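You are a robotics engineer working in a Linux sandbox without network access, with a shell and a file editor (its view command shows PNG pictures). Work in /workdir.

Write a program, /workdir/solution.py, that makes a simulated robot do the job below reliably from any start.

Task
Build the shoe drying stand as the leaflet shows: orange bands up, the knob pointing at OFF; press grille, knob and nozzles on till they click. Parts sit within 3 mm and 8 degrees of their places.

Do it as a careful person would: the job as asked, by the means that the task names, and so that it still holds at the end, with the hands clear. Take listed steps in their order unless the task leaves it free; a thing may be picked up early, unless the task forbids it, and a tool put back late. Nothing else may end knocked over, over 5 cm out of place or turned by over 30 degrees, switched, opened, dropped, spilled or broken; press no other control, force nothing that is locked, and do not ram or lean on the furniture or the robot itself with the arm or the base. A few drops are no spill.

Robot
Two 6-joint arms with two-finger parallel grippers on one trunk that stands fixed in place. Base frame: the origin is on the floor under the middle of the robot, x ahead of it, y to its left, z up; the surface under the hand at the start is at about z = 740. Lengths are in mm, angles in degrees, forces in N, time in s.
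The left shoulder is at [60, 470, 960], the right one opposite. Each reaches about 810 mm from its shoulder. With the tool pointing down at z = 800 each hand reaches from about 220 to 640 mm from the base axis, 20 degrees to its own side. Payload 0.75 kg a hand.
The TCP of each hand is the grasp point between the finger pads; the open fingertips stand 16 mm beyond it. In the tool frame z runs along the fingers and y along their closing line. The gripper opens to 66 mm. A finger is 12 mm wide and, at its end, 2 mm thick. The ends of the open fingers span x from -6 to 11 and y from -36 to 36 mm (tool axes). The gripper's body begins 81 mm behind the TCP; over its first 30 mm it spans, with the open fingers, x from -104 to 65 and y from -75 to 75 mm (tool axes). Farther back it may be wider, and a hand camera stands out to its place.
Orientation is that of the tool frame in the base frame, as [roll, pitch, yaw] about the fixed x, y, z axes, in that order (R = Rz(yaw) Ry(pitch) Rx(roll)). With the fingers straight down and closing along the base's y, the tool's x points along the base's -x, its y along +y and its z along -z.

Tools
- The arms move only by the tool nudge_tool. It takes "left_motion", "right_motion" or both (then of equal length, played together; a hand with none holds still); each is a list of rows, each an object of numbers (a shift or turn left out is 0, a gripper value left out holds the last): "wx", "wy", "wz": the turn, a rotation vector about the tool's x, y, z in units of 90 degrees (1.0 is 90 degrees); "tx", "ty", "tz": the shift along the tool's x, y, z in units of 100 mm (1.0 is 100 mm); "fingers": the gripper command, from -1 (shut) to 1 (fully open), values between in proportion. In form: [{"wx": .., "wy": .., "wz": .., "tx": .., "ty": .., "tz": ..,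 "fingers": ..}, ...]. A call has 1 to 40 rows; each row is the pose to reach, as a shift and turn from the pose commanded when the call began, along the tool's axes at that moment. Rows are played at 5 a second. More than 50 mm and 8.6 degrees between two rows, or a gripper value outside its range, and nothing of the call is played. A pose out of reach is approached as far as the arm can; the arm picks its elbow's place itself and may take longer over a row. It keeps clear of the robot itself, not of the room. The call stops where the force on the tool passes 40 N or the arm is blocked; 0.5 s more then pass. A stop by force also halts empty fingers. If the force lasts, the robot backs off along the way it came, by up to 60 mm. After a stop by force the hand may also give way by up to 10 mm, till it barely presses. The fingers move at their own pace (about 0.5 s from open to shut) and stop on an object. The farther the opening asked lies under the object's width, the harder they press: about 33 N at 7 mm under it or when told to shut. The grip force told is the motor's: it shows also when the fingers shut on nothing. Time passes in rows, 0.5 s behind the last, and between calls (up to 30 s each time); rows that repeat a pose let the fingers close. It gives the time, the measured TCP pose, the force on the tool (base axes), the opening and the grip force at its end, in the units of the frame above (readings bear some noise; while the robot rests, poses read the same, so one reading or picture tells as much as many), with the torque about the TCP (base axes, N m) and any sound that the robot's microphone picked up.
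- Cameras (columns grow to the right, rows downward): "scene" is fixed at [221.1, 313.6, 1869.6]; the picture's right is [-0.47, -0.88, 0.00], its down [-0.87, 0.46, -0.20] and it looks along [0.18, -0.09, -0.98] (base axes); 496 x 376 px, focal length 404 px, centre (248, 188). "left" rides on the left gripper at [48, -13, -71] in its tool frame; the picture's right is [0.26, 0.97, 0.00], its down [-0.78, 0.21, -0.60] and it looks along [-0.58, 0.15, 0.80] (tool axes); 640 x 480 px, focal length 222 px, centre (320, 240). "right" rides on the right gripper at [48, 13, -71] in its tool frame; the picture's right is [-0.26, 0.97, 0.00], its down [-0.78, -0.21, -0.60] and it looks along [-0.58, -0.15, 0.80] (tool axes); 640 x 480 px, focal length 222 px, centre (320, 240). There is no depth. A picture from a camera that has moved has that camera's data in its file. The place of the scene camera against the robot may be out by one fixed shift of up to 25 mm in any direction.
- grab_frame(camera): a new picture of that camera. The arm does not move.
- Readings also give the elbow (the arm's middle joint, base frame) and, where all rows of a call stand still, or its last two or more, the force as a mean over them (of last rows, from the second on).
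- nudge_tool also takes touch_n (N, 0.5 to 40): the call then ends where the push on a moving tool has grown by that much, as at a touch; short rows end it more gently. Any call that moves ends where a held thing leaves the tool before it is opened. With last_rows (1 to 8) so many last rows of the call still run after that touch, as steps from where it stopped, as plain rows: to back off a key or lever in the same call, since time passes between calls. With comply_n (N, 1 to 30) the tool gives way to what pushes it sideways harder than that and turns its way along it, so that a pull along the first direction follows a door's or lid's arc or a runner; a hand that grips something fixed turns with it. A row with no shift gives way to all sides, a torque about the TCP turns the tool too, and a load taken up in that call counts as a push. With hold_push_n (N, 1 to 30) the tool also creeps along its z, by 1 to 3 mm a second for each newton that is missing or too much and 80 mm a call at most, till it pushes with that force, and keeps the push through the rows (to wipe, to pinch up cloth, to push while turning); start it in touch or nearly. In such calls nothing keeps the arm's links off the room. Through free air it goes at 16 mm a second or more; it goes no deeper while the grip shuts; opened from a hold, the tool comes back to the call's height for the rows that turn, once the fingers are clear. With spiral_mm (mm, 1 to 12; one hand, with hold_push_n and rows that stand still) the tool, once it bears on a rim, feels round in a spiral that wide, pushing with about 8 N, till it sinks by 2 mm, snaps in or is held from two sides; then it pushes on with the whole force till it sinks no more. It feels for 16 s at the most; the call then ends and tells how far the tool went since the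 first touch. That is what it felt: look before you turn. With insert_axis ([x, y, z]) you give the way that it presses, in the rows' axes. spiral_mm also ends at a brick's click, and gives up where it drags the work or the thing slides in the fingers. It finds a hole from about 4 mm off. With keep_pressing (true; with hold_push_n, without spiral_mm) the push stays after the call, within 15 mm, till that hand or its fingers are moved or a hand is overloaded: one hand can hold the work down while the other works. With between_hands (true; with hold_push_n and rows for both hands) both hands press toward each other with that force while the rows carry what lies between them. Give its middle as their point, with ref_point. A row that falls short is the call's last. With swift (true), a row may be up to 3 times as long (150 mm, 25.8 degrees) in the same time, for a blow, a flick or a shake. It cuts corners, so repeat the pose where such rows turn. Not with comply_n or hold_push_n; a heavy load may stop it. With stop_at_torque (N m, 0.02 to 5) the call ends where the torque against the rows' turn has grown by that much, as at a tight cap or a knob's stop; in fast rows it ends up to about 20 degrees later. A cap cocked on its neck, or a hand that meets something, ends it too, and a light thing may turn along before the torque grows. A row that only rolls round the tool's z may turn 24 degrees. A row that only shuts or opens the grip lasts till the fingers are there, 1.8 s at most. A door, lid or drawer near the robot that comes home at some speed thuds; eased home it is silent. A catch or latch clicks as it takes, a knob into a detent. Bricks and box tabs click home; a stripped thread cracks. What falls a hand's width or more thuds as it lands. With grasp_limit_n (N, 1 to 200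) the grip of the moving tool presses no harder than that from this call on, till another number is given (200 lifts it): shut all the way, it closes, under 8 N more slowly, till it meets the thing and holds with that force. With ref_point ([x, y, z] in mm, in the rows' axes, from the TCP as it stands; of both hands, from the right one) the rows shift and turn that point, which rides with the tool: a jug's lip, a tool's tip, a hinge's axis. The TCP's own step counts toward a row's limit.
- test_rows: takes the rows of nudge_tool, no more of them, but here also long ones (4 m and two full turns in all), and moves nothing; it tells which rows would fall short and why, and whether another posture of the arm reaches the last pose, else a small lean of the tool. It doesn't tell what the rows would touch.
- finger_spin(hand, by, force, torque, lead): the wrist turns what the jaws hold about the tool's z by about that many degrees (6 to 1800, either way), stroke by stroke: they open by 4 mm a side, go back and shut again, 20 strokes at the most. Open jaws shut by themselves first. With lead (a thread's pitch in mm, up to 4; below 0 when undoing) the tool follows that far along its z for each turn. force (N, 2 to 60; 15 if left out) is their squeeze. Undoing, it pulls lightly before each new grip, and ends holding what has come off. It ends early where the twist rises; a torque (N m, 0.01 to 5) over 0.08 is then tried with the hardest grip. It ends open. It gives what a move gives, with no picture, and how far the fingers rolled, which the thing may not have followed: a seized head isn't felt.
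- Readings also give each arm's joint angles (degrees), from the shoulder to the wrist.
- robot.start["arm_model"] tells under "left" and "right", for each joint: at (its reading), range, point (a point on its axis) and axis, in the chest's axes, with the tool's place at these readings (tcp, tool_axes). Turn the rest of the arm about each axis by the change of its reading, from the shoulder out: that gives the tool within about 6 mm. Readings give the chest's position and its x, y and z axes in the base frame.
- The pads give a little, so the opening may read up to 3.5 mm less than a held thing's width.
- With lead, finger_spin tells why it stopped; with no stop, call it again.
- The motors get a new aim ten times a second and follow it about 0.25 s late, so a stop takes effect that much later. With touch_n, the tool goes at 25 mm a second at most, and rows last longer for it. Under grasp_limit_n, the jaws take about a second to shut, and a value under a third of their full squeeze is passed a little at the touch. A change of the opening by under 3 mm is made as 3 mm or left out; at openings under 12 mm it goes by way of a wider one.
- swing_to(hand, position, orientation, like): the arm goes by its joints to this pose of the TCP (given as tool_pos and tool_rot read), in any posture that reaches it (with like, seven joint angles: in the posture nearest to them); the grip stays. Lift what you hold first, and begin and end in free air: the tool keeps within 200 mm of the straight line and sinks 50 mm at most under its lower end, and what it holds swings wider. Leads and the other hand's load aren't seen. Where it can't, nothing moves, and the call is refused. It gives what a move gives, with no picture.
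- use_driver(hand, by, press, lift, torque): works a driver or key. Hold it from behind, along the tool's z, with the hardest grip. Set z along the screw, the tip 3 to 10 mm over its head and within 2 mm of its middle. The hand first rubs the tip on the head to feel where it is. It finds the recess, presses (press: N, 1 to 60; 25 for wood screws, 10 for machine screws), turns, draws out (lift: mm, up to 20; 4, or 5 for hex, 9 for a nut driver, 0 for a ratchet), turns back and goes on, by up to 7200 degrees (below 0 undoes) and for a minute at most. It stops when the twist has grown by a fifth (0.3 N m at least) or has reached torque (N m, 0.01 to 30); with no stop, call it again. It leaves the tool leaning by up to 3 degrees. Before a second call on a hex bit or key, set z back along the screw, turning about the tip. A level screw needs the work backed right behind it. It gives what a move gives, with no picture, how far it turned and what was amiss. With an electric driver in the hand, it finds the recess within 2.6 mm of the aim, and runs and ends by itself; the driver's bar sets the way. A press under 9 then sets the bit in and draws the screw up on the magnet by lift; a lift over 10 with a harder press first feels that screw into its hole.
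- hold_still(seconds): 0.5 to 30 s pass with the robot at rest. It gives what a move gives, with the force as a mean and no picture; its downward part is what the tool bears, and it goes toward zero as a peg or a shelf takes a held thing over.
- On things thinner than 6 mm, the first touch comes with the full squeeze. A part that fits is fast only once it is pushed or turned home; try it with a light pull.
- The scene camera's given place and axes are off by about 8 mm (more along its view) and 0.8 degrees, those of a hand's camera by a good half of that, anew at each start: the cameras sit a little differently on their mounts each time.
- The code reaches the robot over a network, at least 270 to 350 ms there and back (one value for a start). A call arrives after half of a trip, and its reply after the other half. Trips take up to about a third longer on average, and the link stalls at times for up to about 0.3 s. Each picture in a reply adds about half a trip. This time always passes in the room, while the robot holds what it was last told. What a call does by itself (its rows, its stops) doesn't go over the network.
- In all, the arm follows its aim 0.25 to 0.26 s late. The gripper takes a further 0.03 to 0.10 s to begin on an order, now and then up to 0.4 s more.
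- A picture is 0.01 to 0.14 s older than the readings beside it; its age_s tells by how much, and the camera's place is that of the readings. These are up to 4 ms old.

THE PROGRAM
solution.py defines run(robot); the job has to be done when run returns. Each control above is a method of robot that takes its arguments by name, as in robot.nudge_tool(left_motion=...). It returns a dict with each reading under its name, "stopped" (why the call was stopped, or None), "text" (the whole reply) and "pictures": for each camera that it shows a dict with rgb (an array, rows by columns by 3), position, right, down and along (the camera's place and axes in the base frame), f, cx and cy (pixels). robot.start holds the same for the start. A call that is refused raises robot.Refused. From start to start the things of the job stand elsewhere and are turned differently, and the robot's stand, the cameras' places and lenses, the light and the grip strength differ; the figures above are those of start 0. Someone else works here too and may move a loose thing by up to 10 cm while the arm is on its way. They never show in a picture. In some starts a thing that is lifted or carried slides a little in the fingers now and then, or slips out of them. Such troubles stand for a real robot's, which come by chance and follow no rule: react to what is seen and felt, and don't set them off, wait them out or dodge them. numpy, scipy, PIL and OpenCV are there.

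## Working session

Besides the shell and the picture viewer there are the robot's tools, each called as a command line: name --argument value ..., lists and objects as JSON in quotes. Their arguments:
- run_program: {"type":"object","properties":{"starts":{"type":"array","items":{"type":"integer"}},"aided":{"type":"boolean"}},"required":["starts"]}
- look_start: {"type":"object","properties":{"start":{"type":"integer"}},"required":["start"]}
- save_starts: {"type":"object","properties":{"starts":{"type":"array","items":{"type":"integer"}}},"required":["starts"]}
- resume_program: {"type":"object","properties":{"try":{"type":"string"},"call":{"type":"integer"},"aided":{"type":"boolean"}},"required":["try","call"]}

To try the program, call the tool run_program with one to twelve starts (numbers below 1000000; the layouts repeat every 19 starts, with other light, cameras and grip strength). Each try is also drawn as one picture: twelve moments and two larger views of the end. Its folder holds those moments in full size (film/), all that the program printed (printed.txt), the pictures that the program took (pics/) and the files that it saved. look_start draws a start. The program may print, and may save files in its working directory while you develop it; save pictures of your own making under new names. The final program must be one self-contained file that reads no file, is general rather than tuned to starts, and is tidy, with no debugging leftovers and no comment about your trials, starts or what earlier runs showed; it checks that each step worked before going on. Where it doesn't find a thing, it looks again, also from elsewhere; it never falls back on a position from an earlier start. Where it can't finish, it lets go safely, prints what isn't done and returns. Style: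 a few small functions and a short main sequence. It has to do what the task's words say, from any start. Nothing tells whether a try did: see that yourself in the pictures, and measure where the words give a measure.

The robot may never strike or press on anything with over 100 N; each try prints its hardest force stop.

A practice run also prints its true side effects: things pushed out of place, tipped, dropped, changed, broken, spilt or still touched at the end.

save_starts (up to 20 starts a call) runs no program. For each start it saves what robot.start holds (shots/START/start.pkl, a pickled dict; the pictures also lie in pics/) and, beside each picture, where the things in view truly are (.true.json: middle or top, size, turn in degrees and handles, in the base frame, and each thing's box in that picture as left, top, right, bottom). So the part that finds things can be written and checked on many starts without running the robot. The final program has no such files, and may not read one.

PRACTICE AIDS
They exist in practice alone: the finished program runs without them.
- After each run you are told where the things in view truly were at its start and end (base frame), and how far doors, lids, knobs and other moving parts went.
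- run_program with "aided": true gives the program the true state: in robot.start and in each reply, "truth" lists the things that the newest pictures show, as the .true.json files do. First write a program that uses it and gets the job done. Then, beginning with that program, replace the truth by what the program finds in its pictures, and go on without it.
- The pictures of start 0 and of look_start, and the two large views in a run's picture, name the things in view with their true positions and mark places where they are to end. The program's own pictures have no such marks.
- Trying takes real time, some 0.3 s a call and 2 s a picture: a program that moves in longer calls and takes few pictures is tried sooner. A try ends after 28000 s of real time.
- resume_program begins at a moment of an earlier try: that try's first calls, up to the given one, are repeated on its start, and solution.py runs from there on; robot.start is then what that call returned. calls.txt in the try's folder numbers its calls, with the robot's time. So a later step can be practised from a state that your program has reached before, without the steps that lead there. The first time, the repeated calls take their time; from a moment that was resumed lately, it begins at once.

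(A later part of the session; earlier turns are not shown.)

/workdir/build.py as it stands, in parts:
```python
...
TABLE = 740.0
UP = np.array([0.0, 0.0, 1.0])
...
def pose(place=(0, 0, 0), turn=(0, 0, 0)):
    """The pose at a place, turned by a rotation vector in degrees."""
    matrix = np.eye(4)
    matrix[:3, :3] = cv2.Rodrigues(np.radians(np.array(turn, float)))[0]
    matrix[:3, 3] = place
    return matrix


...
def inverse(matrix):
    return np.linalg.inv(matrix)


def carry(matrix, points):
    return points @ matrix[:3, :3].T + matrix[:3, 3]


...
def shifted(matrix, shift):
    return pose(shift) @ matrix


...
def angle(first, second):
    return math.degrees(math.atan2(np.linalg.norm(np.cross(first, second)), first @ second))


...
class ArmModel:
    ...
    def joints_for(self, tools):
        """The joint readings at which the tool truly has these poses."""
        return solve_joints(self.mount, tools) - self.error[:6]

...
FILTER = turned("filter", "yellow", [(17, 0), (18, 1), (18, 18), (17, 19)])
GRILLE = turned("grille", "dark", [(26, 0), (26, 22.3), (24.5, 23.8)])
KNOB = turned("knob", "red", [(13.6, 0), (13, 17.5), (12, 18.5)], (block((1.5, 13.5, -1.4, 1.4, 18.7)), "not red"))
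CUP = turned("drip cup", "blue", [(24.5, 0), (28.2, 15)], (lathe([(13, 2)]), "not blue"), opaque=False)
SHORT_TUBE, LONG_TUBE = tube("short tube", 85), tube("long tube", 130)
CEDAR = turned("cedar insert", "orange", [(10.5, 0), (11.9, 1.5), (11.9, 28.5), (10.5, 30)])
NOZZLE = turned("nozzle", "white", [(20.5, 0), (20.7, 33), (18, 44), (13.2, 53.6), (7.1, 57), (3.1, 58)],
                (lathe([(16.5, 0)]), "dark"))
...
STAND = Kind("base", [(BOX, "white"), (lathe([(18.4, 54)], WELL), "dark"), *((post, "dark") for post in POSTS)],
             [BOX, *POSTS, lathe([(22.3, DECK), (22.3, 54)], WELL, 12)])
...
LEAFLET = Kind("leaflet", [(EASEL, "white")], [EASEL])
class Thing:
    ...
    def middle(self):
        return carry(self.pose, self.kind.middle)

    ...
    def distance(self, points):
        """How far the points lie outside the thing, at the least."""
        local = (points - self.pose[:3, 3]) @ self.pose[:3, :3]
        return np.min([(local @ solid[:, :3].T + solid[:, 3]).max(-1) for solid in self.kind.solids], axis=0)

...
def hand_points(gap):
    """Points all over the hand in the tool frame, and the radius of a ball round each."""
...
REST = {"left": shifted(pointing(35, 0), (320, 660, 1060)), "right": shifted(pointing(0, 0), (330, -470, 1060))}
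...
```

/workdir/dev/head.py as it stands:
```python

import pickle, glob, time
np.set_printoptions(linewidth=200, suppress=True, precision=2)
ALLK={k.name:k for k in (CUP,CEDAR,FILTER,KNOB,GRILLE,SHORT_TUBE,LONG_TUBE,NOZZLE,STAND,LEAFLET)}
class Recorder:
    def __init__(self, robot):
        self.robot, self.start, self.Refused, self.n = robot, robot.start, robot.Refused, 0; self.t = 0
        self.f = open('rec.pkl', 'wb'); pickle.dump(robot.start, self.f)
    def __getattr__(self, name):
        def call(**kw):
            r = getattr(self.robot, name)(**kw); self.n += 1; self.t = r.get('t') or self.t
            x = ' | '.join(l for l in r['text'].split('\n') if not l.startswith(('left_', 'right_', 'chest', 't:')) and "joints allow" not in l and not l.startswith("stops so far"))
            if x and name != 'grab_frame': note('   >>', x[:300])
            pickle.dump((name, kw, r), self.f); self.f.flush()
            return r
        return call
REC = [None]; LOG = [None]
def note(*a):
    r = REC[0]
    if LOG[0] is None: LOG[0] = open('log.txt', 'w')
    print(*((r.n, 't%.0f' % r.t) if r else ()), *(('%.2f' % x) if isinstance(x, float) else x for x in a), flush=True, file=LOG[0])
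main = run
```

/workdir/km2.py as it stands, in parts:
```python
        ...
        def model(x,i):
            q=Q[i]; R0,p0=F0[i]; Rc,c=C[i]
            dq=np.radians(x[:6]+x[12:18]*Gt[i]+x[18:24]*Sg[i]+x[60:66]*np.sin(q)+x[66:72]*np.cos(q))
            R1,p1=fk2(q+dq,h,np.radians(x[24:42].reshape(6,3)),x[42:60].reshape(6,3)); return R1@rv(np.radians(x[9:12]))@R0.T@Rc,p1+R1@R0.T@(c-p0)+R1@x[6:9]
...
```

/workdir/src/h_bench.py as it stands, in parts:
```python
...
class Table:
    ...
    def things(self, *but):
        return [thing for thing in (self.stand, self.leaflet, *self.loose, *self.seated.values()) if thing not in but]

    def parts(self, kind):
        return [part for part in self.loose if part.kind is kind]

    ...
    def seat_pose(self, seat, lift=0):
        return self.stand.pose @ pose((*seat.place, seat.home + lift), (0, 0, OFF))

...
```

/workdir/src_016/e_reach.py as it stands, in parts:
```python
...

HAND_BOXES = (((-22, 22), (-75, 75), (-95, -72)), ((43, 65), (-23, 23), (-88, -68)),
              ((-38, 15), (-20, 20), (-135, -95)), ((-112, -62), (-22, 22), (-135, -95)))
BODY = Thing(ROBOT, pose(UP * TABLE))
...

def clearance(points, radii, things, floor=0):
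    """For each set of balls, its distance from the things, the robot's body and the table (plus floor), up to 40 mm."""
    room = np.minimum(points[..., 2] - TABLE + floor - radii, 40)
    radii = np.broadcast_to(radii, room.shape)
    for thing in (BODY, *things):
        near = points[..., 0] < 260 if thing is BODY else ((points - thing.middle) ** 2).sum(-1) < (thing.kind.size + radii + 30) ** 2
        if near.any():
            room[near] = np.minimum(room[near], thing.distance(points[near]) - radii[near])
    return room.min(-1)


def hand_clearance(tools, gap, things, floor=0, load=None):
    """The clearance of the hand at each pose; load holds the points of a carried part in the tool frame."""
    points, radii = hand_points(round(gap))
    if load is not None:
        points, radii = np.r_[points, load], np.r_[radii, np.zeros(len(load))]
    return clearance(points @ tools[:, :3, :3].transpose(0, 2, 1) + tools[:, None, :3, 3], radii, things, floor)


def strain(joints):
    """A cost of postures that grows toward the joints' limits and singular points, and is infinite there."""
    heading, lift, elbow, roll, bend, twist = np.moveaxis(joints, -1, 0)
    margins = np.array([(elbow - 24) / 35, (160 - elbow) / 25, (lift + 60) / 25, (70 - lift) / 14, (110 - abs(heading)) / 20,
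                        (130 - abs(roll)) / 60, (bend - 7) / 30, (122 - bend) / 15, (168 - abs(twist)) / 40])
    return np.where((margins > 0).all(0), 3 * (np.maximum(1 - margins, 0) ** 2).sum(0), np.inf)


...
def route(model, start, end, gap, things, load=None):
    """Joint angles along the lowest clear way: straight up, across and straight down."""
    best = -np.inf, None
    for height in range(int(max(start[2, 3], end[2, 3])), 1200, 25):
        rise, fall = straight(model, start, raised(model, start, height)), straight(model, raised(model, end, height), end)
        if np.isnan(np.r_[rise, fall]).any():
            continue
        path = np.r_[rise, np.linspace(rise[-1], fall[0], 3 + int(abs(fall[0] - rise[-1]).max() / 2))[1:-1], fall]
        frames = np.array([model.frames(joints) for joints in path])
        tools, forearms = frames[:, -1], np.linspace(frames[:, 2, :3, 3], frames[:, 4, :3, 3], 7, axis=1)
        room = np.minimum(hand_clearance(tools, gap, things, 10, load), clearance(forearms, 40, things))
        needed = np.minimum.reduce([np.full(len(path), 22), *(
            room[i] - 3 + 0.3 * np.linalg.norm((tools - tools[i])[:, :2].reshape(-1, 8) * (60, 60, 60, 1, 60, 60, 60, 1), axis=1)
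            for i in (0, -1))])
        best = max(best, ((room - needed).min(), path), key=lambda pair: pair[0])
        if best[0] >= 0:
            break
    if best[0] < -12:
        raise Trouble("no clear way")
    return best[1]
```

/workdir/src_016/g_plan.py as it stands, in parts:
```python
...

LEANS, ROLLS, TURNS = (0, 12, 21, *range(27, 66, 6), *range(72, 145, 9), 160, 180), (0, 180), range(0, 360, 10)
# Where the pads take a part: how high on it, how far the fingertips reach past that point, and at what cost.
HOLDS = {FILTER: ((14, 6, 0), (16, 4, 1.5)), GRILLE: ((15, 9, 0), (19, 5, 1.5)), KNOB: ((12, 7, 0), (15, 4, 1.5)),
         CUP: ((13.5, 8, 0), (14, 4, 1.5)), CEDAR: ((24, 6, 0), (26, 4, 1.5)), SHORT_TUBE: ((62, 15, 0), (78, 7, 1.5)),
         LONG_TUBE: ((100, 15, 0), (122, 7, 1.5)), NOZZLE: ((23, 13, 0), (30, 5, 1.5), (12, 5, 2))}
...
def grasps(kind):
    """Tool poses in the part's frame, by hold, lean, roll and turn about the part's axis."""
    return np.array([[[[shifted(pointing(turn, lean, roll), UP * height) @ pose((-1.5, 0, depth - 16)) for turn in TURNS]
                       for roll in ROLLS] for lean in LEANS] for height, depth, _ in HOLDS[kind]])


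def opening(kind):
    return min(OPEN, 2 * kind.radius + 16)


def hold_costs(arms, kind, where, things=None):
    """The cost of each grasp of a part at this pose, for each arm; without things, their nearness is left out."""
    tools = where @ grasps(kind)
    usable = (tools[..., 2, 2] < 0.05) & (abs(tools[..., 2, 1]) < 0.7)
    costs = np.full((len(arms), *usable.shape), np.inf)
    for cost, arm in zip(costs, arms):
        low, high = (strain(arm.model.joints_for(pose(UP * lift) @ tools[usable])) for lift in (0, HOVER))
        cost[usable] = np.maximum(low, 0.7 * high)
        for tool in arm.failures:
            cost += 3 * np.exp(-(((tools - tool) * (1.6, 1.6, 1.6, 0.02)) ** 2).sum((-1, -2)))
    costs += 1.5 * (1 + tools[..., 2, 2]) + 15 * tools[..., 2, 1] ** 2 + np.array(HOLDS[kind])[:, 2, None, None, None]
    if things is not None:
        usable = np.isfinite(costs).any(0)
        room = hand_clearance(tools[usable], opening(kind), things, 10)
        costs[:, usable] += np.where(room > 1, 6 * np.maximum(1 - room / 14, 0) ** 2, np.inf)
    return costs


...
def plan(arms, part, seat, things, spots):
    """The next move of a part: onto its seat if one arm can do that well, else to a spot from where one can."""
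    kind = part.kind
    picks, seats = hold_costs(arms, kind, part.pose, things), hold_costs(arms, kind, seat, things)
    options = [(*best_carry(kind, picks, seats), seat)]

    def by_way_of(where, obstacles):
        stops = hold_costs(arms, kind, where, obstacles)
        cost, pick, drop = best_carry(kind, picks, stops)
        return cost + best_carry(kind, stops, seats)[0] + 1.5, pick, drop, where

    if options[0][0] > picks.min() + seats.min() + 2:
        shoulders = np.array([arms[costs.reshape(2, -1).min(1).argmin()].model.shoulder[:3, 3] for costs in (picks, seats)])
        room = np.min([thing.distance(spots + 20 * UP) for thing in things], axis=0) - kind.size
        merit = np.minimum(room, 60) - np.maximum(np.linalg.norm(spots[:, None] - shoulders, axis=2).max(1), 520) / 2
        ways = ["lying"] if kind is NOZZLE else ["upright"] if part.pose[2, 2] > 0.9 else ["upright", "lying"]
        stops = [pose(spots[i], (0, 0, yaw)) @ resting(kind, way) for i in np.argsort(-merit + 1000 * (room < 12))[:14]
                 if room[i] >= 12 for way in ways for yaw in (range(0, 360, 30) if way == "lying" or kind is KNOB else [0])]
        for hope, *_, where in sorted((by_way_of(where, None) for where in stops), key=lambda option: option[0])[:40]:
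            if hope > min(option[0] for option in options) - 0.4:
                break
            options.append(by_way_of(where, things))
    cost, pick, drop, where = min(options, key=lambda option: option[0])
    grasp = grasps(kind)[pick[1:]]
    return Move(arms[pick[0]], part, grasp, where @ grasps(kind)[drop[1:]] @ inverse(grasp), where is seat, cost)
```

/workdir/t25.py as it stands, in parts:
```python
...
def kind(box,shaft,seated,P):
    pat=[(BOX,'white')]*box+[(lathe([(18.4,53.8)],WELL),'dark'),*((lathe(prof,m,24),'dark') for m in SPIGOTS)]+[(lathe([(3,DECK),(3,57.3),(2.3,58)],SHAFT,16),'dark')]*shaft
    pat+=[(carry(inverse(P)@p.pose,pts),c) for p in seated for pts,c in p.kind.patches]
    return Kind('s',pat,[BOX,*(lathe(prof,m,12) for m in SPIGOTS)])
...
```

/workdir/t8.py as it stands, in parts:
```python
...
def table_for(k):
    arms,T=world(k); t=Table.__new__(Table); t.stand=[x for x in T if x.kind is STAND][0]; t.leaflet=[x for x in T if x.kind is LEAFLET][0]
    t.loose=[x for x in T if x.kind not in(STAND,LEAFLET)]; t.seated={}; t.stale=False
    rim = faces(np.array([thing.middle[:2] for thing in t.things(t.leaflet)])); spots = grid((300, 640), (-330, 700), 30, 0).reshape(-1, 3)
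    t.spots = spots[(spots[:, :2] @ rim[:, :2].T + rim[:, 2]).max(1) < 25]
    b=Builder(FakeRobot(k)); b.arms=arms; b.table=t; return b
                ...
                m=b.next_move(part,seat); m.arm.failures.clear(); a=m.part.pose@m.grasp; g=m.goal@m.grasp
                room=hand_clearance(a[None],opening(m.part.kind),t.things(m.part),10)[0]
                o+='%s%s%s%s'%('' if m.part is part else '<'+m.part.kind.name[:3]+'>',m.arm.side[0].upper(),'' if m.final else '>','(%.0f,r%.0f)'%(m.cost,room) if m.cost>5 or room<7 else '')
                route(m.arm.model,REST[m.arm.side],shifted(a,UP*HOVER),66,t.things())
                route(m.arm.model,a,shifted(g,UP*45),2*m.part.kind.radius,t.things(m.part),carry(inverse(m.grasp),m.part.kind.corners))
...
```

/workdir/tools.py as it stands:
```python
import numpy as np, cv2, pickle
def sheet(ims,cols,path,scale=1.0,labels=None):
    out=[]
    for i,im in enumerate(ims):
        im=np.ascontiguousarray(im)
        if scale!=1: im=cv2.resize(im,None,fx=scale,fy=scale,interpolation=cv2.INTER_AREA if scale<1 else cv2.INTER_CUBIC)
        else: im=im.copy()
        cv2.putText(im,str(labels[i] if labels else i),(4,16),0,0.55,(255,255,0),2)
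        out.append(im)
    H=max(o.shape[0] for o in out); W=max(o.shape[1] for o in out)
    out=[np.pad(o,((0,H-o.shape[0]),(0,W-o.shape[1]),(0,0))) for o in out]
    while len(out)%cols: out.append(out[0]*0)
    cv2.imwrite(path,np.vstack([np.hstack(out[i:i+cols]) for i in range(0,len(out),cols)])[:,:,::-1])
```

run_program --starts '[12,3]'

```text
start 12: the program ran to its end; ended at 227 s after 83 calls; force stops 0; side effects: none; picture: runs/019_start12/film.png
truly, at the start (base frame, mm): drying stand base middle [550.0, 125.0, 778.0], turned -84.0 degrees; drip cup middle [416.0, 362.0, 747.0], turned 145.0 degrees; short air tube middle [503.0, -308.0, 782.0], turned 29.0 degrees; cedar insert middle [409.0, 103.0, 755.0], turned 118.0 degrees; drip cup middle [421.0, -176.0, 747.0], turned -55.0 degrees; short air tube middle [571.0, 421.0, 782.0], turned -36.0 degrees; cedar insert middle [430.0, 245.0, 755.0], turned 87.0 degrees; drip cup middle [571.0, 495.0, 747.0], turned 19.0 degrees; long air tube middle [569.0, -152.0, 805.0], turned 178.0 degrees; cedar insert middle [615.0, -215.0, 755.0], turned 137.0 degrees; drip cup middle [414.0, -362.0, 747.0], turned -65.0 degrees; long air tube middle [568.0, 344.0, 805.0], turned -15.0 degrees; cedar insert middle [410.0, -16.0, 755.0], turned -93.0 degrees; air filter middle [585.0, -97.0, 749.0], turned -74.0 degrees; air nozzle middle [447.0, 480.0, 761.0], turned 28.0 degrees; air nozzle middle [745.0, 448.0, 761.0], turned -4.0 degrees
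truly, at the end (base frame, mm): drying stand base middle [550.0, 125.0, 778.0], turned -84.0 degrees; drip cup middle [416.0, 362.0, 747.0], turned 145.0 degrees; short air tube middle [503.0, -308.0, 782.0], turned 29.0 degrees; cedar insert middle [409.0, 103.0, 755.0], turned 118.0 degrees; drip cup middle [421.0, -176.0, 747.0], turned -55.0 degrees; short air tube middle [571.0, 421.0, 782.0], turned -36.0 degrees; cedar insert middle [430.0, 245.0, 755.0], turned 87.0 degrees; drip cup middle [571.0, 495.0, 747.0], turned 19.0 degrees; long air tube middle [569.0, -152.0, 805.0], turned 178.0 degrees; cedar insert middle [615.0, -215.0, 755.0], turned 137.0 degrees; drip cup middle [414.0, -362.0, 747.0], turned -65.0 degrees; long air tube middle [568.0, 344.0, 805.0], turned -15.0 degrees; cedar insert middle [410.0, -16.0, 755.0], turned -93.0 degrees; air filter middle [585.0, -97.0, 749.0], turned -74.0 degrees; air nozzle middle [447.0, 480.0, 761.0], turned 28.0 degrees; air nozzle middle [745.0, 448.0, 761.0], turned -4.0 degrees

start 3: the program ran to its end; ended at 222 s after 84 calls; force stops 0; side effects: none; picture: runs/019_start3/film.png
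truly, at the start (base frame, mm): drying stand base middle [563.0, 275.0, 778.0], turned -90.0 degrees; drip cup middle [327.0, 554.0, 747.0], turned 0.0 degrees; short air tube middle [704.0, 162.0, 782.0], turned 125.0 degrees; cedar insert middle [698.0, 477.0, 755.0], turned 73.0 degrees; drip cup middle [555.0, -112.0, 747.0], turned -119.0 degrees; short air tube middle [681.0, 286.0, 782.0], turned -42.0 degrees; cedar insert middle [400.0, 521.0, 755.0], turned -106.0 degrees; drip cup middle [479.0, 540.0, 747.0], turned -140.0 degrees; long air tube middle [497.0, -6.0, 805.0], turned -10.0 degrees; cedar insert middle [392.0, -198.0, 755.0], turned -120.0 degrees; drip cup middle [376.0, -23.0, 747.0], turned 178.0 degrees; long air tube middle [566.0, 543.0, 805.0], turned 11.0 degrees; cedar insert middle [350.0, 143.0, 755.0], turned -136.0 degrees; air filter middle [444.0, 107.0, 749.0], turned -73.0 degrees; air nozzle middle [368.0, 724.0, 761.0], turned 27.0 degrees; air nozzle middle [546.0, 731.0, 761.0], turned 98.0 degrees
truly, at the end (base frame, mm): drying stand base middle [563.0, 275.0, 778.0], turned -90.0 degrees; drip cup middle [327.0, 554.0, 747.0], turned 0.0 degrees; short air tube middle [704.0, 162.0, 782.0], turned 125.0 degrees; cedar insert middle [698.0, 477.0, 755.0], turned 73.0 degrees; drip cup middle [555.0, -112.0, 747.0], turned -119.0 degrees; short air tube middle [681.0, 286.0, 782.0], turned -42.0 degrees; cedar insert middle [400.0, 521.0, 755.0], turned -106.0 degrees; drip cup middle [479.0, 540.0, 747.0], turned -140.0 degrees; long air tube middle [497.0, -6.0, 805.0], turned -10.0 degrees; cedar insert middle [392.0, -198.0, 755.0], turned -120.0 degrees; drip cup middle [376.0, -23.0, 747.0], turned 178.0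 degrees; long air tube middle [566.0, 543.0, 805.0], turned 11.0 degrees; cedar insert middle [350.0, 143.0, 755.0], turned -136.0 degrees; air filter middle [444.0, 107.0, 749.0], turned -73.0 degrees; air nozzle middle [368.0, 724.0, 761.0], turned 27.0 degrees; air nozzle middle [546.0, 731.0, 761.0], turned 98.0 degrees
```

```bash
cd /workdir; for d in $(ls -d runs/0* | tail -2); do echo $d; grep -v search $d/log.txt | cut -c1-160 | head -40; done
```

```text
runs/019_start12
40 t142 probe left 38 7.02 0.12 [679.25 272.8  761.  ]
53 t168 [[43.  41.  39.  37.  35.  33.  31.  29.  27.  25.  23.  21. ]
 [43.6 40.4 40.2 39.2 36.1 33.9 32.3 30.6 25.4 26.6 24.3 24.3]
 [38.2 38.  38.2 38.2 37.9 38.1 38.2 37.9 37.6 38.2 37.9 38. ]]
54 t171 probe left 46 5.35 0.16 [681.47 248.9  771.49]
67 t193 [[53.5 51.5 49.5 47.5 45.5 43.5 41.5 39.5 37.5 35.5 33.5 31.5]
 [54.3 52.7 51.2 48.5 46.4 44.1 42.  43.  38.7 36.8 37.3 37.1]
 [46.  46.1 46.1 46.  46.  46.  46.  46.5 46.  46.  46.5 46.2]]
68 t196 probe left 56 8.68 0.06 [681.47 248.9  789.59]
81 t217 [[71.6 69.6 67.6 65.6 63.6 61.6 59.6 57.6 55.6 53.6 51.6 49.6]
 [72.  71.2 69.  67.2 64.3 65.  60.1 56.7 54.9 55.2 52.5 52.8]
 [56.  56.2 56.1 56.1 55.9 56.3 56.1 56.  55.8 56.2 55.9 56.1]]
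runs/019_start3
40 t138 probe left 38 8.67 0.00 [532.59 512.12 761.  ]
53 t161 [[43.  41.  39.  37.  35.  33.  31.  29.  27.  25.  23.  21. ]
 [43.6 41.5 38.6 35.6 34.5 31.5 29.3 28.2 26.3 24.2 24.4 24.3]
 [37.8 37.9 37.9 38.  38.  38.  38.1 37.9 37.9 37.7 37.9 37.9]]
54 t163 probe left 46 6.43 0.00 [532.59 512.12 771.49]
67 t181 [[53.5 51.5 49.5 47.5 45.5 43.5 41.5 39.5 37.5 35.5 33.5 31.5]
 [52.6 51.2 49.8 45.9 44.8 41.5 40.8 38.7 37.2 36.8 36.7 36.5]
 [45.8 45.8 45.8 45.9 45.9 45.9 45.8 46.  46.2 46.1 46.1 45.9]]
68 t183 probe left 56 8.68 0.02 [510.3   44.04 789.59]
82 t212 [[71.6 69.6 67.6 65.6 63.6 61.6 59.6 57.6 55.6 53.6 51.6 49.6]
 [76.  69.7 66.4 66.2 61.6 61.6 60.5 59.6 58.  57.9 53.2 52.8]
 [56.1 55.8 55.8 55.9 55.8 55.8 55.8 56.  56.  56.4 55.9 56.1]]
```

```bash
cd /workdir && python - <<'EOF'
def sub(p,a,b,n=1):
    s=open(p).read(); assert s.count(a)==n,(p,a,s.count(a)); open(p,'w').write(s.replace(a,b))
E='src/e_reach.py'; G='src/g_plan.py'
sub(E,"((43, 65), (-23, 23), (-88, -68)),\n              ((-38","((43, 57), (-23, 23), (-88, -71)), ((50, 65), (-23, 23), (-95, -82)),\n              ((-38")
sub(E,'''def clearance(points, radii, things, floor=0):
    """For each set of balls, its distance from the things, the robot's body and the table (plus floor), up to 40 mm."""
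    room = np.minimum(points[..., 2] - TABLE + floor - radii, 40)''','''def clearance(points, radii, things):
    """For each set of balls, its distance from the things and the robot's body, up to 40 mm. The table may be nearer."""
    room = np.minimum(3 * (points[..., 2] - TABLE - radii) + 5, 40)''')
sub(E,"def hand_clearance(tools, gap, things, floor=0, load=None):","def hand_clearance(tools, gap, things, load=None):")
sub(E,"tools[:, None, :3, 3], radii, things, floor)","tools[:, None, :3, 3], radii, things)")
sub(E,"hand_clearance(tools, gap, things, 10, load)","hand_clearance(tools, gap, things, load)")
sub(E,"(70 - lift) / 14","(69.8 - lift) / 14")
sub(G,"(0, 12, 21, *range(27, 66, 6), *range(72, 145, 9), 160, 180)","(0, 12, 21, *range(27, 51, 3), 51, 57, *range(63, 145, 9), 160, 180)")
s=open(G).read(); a=s.index('HOLDS = {'); b=s.index('HOVER')
s=s[:a]+'''HOLDS = {FILTER: ((14, 6, 0), (16, 4, 1), (16.5, 2, 4)), GRILLE: ((15, 9, 0), (19, 5, 1), (21, 2, 4)),
         KNOB: ((12, 7, 0), (15, 4, 1), (16, 2, 4)), CUP: ((13.5, 8, 0), (14, 4, 1)), CEDAR: ((24, 6, 0), (26, 4, 1), (15, 6, 2)),
         SHORT_TUBE: ((62, 15, 0), (78, 7, 1)), LONG_TUBE: ((100, 15, 0), (122, 7, 1)), NOZZLE: ((23, 13, 0), (30, 5, 1), (12, 5, 1.5))}
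'''+s[b:]
open(G,'w').write(s)
sub(G,'''def hold_costs(arms, kind, where, things=None):
    """The cost of each grasp of a part at this pose, for each arm; without things, their nearness is left out."""''','''def hold_costs(arms, kind, where, things=None, firmness=1.0):
    """The cost of each grasp of a part at this pose, for each arm; without things, their nearness is left out."""''')
sub(G,"+ np.array(HOLDS[kind])[:, 2, None, None, None]","+ firmness * np.array(HOLDS[kind])[:, 2, None, None, None]")
sub(G,"opening(kind), things, 10)","opening(kind), things)")
sub(G,"np.where(room > 1, 6 * np.maximum(1 - room / 14, 0) ** 2, np.inf)","np.where(room > -3, 6 * np.maximum(1 - room / 14, 0) ** 2 + 3 * np.maximum(3 - room, 0), np.inf)")
sub(G,"hold_costs(arms, kind, seat, things)","hold_costs(arms, kind, seat, things, 2.5)")
sub('t8.py',"t.things(m.part),10)[0]","t.things(m.part))[0]")
sub('t8.py',"                route(m.arm.model,REST","""                if m.cost>7 or room<6:
                    pc=hold_costs(b.arms,kind,part.pose,t.things(part)); free=hold_costs(b.arms,kind,part.pose); early=hold_costs(b.arms,kind,part.pose,[t.stand,t.leaflet]); sc=hold_costs(b.arms,kind,t.seat_pose(seat,8),t.things(part),2.5)
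                    print(k,'   ',kind.name,part.middle[:2].round(),'cost %.1f pick %.1f bare %.1f free %.1f seat %.1f'%(m.cost,pc.min(),early.min(),free.min(),sc.min()),'lean %.0f'%angle(-a[:3,2],UP),'tilt %.2f'%a[2,1],'room %.1f'%room,[x.kind.name for x in t.things(part) if hand_clearance(a[None],opening(kind),[x])[0]<=room+1 and room<12][:3],'drop room %.1f'%hand_clearance(g[None],opening(kind),t.things(part))[0])
                route(m.arm.model,REST""")
EOF
(python t8.py 12 3 7 9 > o1.txt & sleep 2; python t8.py 10 15 16 13 1 > o2.txt; wait); cat o1.txt o2.txt | cut -c1-260
```

```text
12     filter [585. -97.] cost 28.7 pick 25.1 bare 0.2 free 0.2 seat 1.3 lean 30 tilt 0.00 room -1.6 ['base', 'long tube'] drop room 15.5
12 31s  filR>(29,r-2)L griL(5,r9) kno[!!no grasp of the knob [685. 126.]] driL driL driR>(6,r22)L driR shoL shoR>L lonL lonR cedL cedL cedL cedR nozL nozL>L nozL noz[!!no grasp of the nozz [ 676. -126.]]
3     nozzle [649.  47.] cost 13.8 pick 9.5 bare 8.4 free 5.4 seat 0.3 lean 46 tilt 0.17 room 3.5 ['base', 'long tube'] drop room 17.4
3 27s  filL griL knoL driL driL driL driR>L shoL shoL lonL lonL cedL cedL cedL cedR>L nozL nozL nozL nozL>(14,r4)L
7     nozzle [625. 377.] cost 9.3 pick 5.6 bare 5.6 free 0.1 seat 0.0 lean 18 tilt 0.00 room 2.7 ['base'] drop room 40.0
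7 36s  filL griL knoL driL driL driL driR>L shoL shoL lonL lonR cedL cedL cedR>L cedR>L nozL nozL>(9,r3)L nozL nozR
9     knob [608.  23.] cost 9.9 pick 6.3 bare 6.2 free 2.3 seat 0.0 lean 51 tilt 0.00 room 9.8 ['base'] drop room 12.7
9     nozzle [642. 247.] cost 9.8 pick 6.7 bare 4.4 free 0.4 seat 0.0 lean 29 tilt 0.17 room 5.0 ['base'] drop room 23.5
9 46s  filL griL knoR>(10,r10)L driL driL driR>L driL shoL shoL lonL lonR>L cedL cedL cedL cedR>L nozL nozL>(10,r5)L nozL nozL
10     short tube [668. -33.] cost 8.0 pick 4.6 bare 4.6 free 4.6 seat 0.0 lean 57 tilt 0.00 room 40.0 [] drop room 17.9
10     cedar insert [671. 120.] cost 7.7 pick 5.9 bare 3.7 free 1.3 seat 0.3 lean 33 tilt 0.00 room 4.5 ['base'] drop room 8.1
10     nozzle [692. 280.] cost 9.9 pick 5.7 bare 5.7 free 2.3 seat 0.0 lean 22 tilt 0.34 room 7.0 ['base', 'knob'] drop room 40.0
10 38s  filL griL knoL driL driL driL driL shoR>(8,r40)L shoL lonL lonL cedL cedL(8,r5) cedL cedL nozR nozR>L nozL>(10,r7)L nozL
15 33s  filL griL knoL driL driL driL driR>L shoL shoR>L lonL lonL cedL cedL cedL cedR>L nozL nozL>(6,r10)L nozR>L nozR
16     nozzle [686. 190.] cost 10.3 pick 6.9 bare 4.2 free 2.3 seat 0.1 lean 29 tilt -0.17 room 8.2 ['nozzle'] drop room 12.7
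16 28s  filL griL knoL driL driL driR>L driR shoL shoL lonL lonR cedL cedL cedL cedR nozL nozL(10,r8) nozR nozR>R
13 38s  filL griL knoL>L driL driL driR>L driR>(6,r14)L shoL shoR>L lonL lonL cedL cedL cedL cedR>(6,r40)L nozL nozL nozL nozR
1 29s  filL griL knoR>L driL driL driR>L driR shoL shoL(5,r15) lonL lonL cedL cedL cedL cedR nozL nozL nozR nozR
```

```bash
cd /workdir && sed -i 's/NOZZLE: ((23, 13, 0), (30, 5, 1), (12, 5, 1.5))}/NOZZLE: ((23, 13, 0), (30, 5, 1), (12, 5, 1.5), (24, 2, 3))}/' src/g_plan.py && cat > t41.py <<'EOF'
from lib import *
from t8 import table_for
b=table_for(int(sys.argv[1])); t=b.table
for p in t.loose:
    if not any(math.dist(p.middle[:2],eval(a))<15 for a in sys.argv[2:]): continue
    kind=p.kind; oth=[t.stand,t.leaflet] if os.environ.get('BARE') else t.things(p)
    c=hold_costs(b.arms,kind,p.pose); full=hold_costs(b.arms,kind,p.pose,oth); ok=np.isfinite(c); print(kind.name,p.middle,'free min',c.min((1,2,3,4)),ok.sum(),full.min())
    idx=np.argwhere(ok); tools=np.array([p.pose@grasps(kind)[tuple(i[1:])] for i in idx]); room=hand_clearance(tools,opening(kind),oth)
    for j in [*np.argsort(full[ok])[:3],*np.argsort(-room)[:3]]: print('  ',idx[j],LEANS[idx[j][2]],'tilt %.2f cost %.1f %.1f room %.1f'%(tools[j][2,1],c[tuple(idx[j])],full[tuple(idx[j])],room[j]),b.arms[idx[j][0]].model.joints_for(tools[j]).round(),[(x.kind.name,round(float(r),1)) for x in oth if (r:=hand_clearance(shifted(tools[j],0*UP)[None],opening(kind),[x])[0])<min(8,hand_clearance(tools[j][None],opening(kind),[])[0])])
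EOF
python t41.py 12 685,126 676,-126 585,-97 | cut -c1-200;  BARE=1 python t41.py 12 685,126 | cut -c1-200
```

```text
filter [585.  -97.  749.5] free min [ inf 0.17] 879 25.125692120739256
   [1 1 4 1 5] 30 tilt 0.00 cost 5.3 25.1 room -1.3 [  44.   69.   35.  -29.   66. -104.] [('base', -1.3), ('long tube', -0.7)]
   [1 2 4 1 5] 30 tilt 0.00 cost 8.0 25.2 room -0.6 [  44.   68.   35.  -29.   66. -104.] [('base', -0.6), ('long tube', -0.1)]
   [1 0 4 1 5] 30 tilt 0.00 cost 4.6 25.7 room -1.6 [  44.   69.   34.  -29.   66. -104.] [('base', -1.6), ('long tube', -1.2)]
   [1 2 4 1 5] 30 tilt 0.00 cost 8.0 25.2 room -0.6 [  44.   68.   35.  -29.   66. -104.] [('base', -0.6), ('long tube', -0.1)]
   [1 1 4 1 5] 30 tilt 0.00 cost 5.3 25.1 room -1.3 [  44.   69.   35.  -29.   66. -104.] [('base', -1.3), ('long tube', -0.7)]
   [1 0 4 1 5] 30 tilt 0.00 cost 4.6 25.7 room -1.6 [  44.   69.   34.  -29.   66. -104.] [('base', -1.6), ('long tube', -1.2)]
knob [684.62 125.55 749.25] free min [2.97  inf] 192 inf
   [0 0 7 0 0] 39 tilt 0.00 cost 3.8 inf room -6.3 [-29.  69.  40.   0.  33.   0.] [('base', -6.3)]
   [ 0  0  7  0 35] 39 tilt 0.00 cost 4.2 inf room -6.3 [-26.  69.  39. -13.  35.  21.] [('base', -6.3)]
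   [0 0 7 1 1] 39 tilt 0.00 cost 5.8 inf room -21.4 [-31.  69.  40.  14.  35. 159.] [('base', -21.4)]
   [0 2 6 0 0] 36 tilt 0.00 cost 8.3 inf room -3.1 [-29.  69.  36.   0.  39.   1.] [('base', -3.1)]
   [0 2 8 0 2] 42 tilt -0.00 cost 7.7 inf room -3.7 [-33.  69.  40.  29.  37. -42.] [('base', -3.7)]
   [0 2 7 0 1] 39 tilt -0.00 cost 7.3 inf room -5.1 [-31.  68.  41.  14.  35. -21.] [('base', -5.1)]
nozzle [ 676.46 -125.55  760.6 ] free min [ inf 8.35] 49 32.554158360384605
   [ 1  3 14  0  4] 72 tilt 0.64 cost 11.0 32.6 room -1.7 [24. 64. 50. 39. 31. 52.] [('long tube', -1.7)]
   [ 1  0 14  0  4] 72 tilt 0.64 cost 9.0 inf room -25.0 [24. 67. 45. 37. 32. 54.] []
   [ 1  0 15  0  4] 81 tilt 0.64 cost 8.4 inf room -23.9 [27. 65. 49. 19. 26. 72.] []
   [ 1  3 14  0  4] 72 tilt 0.64 cost 11.0 32.6 room -1.7 [24. 64. 50. 39. 31. 52.] [('long tube', -1.7)]
   [ 1  3 15  0  3] 81 tilt 0.50 cost 11.6 inf room -3.5 [27. 70. 32. 12. 47. 80.] [('long tube', -3.5)]
   [ 1  1 15  0  4] 81 tilt 0.64 cost 8.8 inf room -5.7 [26. 62. 52. 21. 25. 70.] []
knob [684.62 125.55 749.25] free min [2.97  inf] 192 inf
   [0 0 7 0 0] 39 tilt 0.00 cost 3.8 inf room -6.3 [-29.  69.  40.   0.  33.   0.] [('base', -6.3)]
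   [ 0  0  7  0 35] 39 tilt 0.00 cost 4.2 inf room -6.3 [-26.  69.  39. -13.  35.  21.] [('base', -6.3)]
   [0 0 7 1 1] 39 tilt 0.00 cost 5.8 inf room -21.4 [-31.  69.  40.  14.  35. 159.] [('base', -21.4)]
   [0 2 6 0 0] 36 tilt 0.00 cost 8.3 inf room -3.1 [-29.  69.  36.   0.  39.   1.] [('base', -3.1)]
   [0 2 8 0 2] 42 tilt -0.00 cost 7.7 inf room -3.7 [-33.  69.  40.  29.  37. -42.] [('base', -3.7)]
   [0 2 7 0 1] 39 tilt -0.00 cost 7.3 inf room -5.1 [-31.  68.  41.  14.  35. -21.] [('base', -5.1)]
```

```bash
cd /workdir && python - <<'EOF'
from lib import *
from t8 import table_for
b=table_for(12); t=b.table; p=t.parts(KNOB)[0]
tool=p.pose@grasps(KNOB)[2,6,0,0]; P,R=hand_points(43); W=carry(tool,P); d=t.stand.distance(W)-R
for i in np.argsort(d)[:8]: print(P[i],W[i].round(1),d[i].round(1),carry(inverse(t.stand.pose),W[i]).round())
print(tool[:3,3])
p=t.parts(FILTER)[0]; tool=p.pose@grasps(FILTER)[1,4,1,5]; P,R=hand_points(52); W=carry(tool,P); d=t.stand.distance(W)-R
for i in np.argsort(d)[:3]: print(P[i],W[i].round(1),d[i].round(1),carry(inverse(t.stand.pose),W[i]).round())
EOF
```

```text
[ 65.   0. -95.] [582.5 179.4 806.9] -3.1 [-51.  38.  67.]
[ 27.8 -41.3 -38. ] [619.5 113.2 782.6] -2.9 [19. 68. 43.]
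[ 22. -75. -72.] [590.2  90.6 813.5] -2.3 [38. 36. 74.]
[ 65.   0. -82.] [589.3 175.9 796.3] 0.5 [-46.  44.  56.]
[ 24.87 -38.37 -27.  ] [628.7 111.7 775.4] 1.9 [21. 77. 35.]
[ 65. -23. -95.] [571.8 159.1 806.9] 1.9 [-32.  25.  67.]
[ 57.   0. -88.] [591.9 174.5 805.9] 2.6 [-45.  47.  66.]
[ 27.8 -21.5 -38. ] [628.7 130.7 782.6] 3.9 [ 3. 79. 43.]
[678.41 128.82 768.21]
[-18.87 -42.87 -27.  ] [568.5 -42.7 779.6] -1.3 [169.   1.  40.]
[-21.8 -45.8 -38. ] [562.4 -36.8 787.7] 2.2 [162.  -5.  48.]
[-15.8 -39.6 -16. ] [574.6 -49.  771.6] 5.7 [176.   6.  32.]
```

```bash
cd /workdir && cat > t42.py <<'EOF'
from lib import *
from t8 import table_for
b=table_for(12); t=b.table
for kind,gone in ((KNOB,(FILTER,GRILLE)),(FILTER,())):
  p=t.parts(kind)[0]; oth=[x for x in t.things(p,t.stand) if x.kind not in gone]; print(kind.name,'cols dy',list(range(-45,46,15)))
  for dx in (15,0,-10,-15,-20,-30,-40,-48):
    row=''
    for dy in range(-45,46,15):
        s=Thing(STAND,shifted(t.stand.pose,(dx,dy,0))); gap=min(s.distance(carry(x.pose,x.kind.corners)).min() for x in oth+[p] if x.kind is not LEAFLET)
        row+=' %5.1f/%3.0f'%(hold_costs(b.arms,kind,p.pose,oth+[s]).min(),gap)
    print('%4d'%dx,row)
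EOF
python t42.py
```

```text
knob cols dy [-45, -30, -15, 0, 15, 30, 45]
  15    inf/ 16   inf/ 27   inf/ 32   inf/ 31   inf/ 18   inf/  7   inf/  0
   0   25.0/ 15  29.1/ 17   inf/ 18   inf/ 20  34.7/ 17  34.7/  6  34.7/  0
 -10   10.6/  5  10.9/  7  16.0/  9  17.3/ 10  15.6/ 12  19.6/  5  23.6/  0
 -15    8.7/  2  10.0/  2  16.0/  4  11.4/  5  10.9/  7  11.0/  5  11.9/  0
 -20    6.8/ -2   6.8/ -3   8.2/ -1  10.0/  0  10.0/  2  10.0/  3  10.4/  0
 -30    5.3/ -6   5.7/-13   6.3/-11   6.8/-10   6.8/ -8   6.8/ -7   6.8/ -5
 -40    4.0/ -9   4.1/-17   4.3/-17   4.6/-17   4.6/-17   4.9/-17   5.1/-15
 -48    3.7/-10   3.7/-17   3.7/-17   3.8/-17   4.0/-17   4.0/-17   4.1/-17
filter cols dy [-45, -30, -15, 0, 15, 30, 45]
  15    inf/-10   inf/  5   inf/ 20  27.6/ 31   8.9/ 18   4.4/  7   4.4/  0
   0    inf/ -8   inf/  7   inf/ 18  25.1/ 20   7.7/ 17   4.4/  6   4.4/  0
 -10    inf/ -7   inf/  7   inf/  9  22.8/ 10   7.3/ 12   4.4/  5   4.4/  0
 -15    inf/ -6   inf/  2   inf/  4  20.7/  5   7.2/  7   4.4/  5   4.4/  0
 -20    inf/ -6   inf/ -3   inf/ -1  20.7/  0   6.1/  2   4.4/  3   4.4/  0
 -30    inf/ -6   inf/-13   inf/-11  18.2/-10   5.3/ -8   4.4/ -7   4.3/ -5
 -40    inf/ -9   inf/-17   inf/-17  18.0/-17   5.2/-17   4.4/-17   4.1/-15
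 -48    inf/-10   inf/-17   inf/-17  15.8/-17   5.2/-17   4.4/-17   4.1/-17
```

```bash
cd /workdir; ls; wc -l src/*.py; cat mk.sh; cat mkfinal.sh 2>/dev/null; cat dev/full.py
```

```text
__pycache__
ba.py
ba2.py
ba3.py
build.py
cal0.pkl
cal15.pkl
dev
fr.py
fv.py
geom.pkl
gripview.py
keep_016.py
kin.py
km.py
km2.py
lib.py
mk.sh
mkworld.py
o1.txt
o2.txt
ortho.py
ov.py
pics
rep.py
rep2.py
runs
shots
solution.py
src
src_013
src_016
start0
survey_test.py
t1.py
t10.py
t11.py
t12.py
t13.py
t14.py
t15.py
t16.py
t17.py
t18.py
t19.py
t2.py
t20.py
t21.py
t22.py
t23.py
t24.py
t25.py
t26.py
t27.py
t28.py
t29.py
t3.py
t30.py
t31.py
t32.py
t33.py
t34.py
t35.py
t36.py
t37.py
t38.py
t39.py
t4.py
t40.py
t41.py
t42.py
t5.py
t6.py
t7.py
t8.py
t9.py
t_align.py
tools.py
truecal.pkl
v
worlds
  164 src/a_arm.py
  118 src/b_things.py
  192 src/c_views.py
  151 src/d_find.py
   85 src/e_reach.py
  133 src/f_hand.py
   81 src/g_plan.py
  105 src/h_bench.py
  274 src/i_work.py
 1303 total
cd /workdir; cat src/*.py dev/head.py "$1" > solution.py; python -m py_compile solution.py
def run(robot):
    REC[0] = Recorder(robot); main(REC[0])
```

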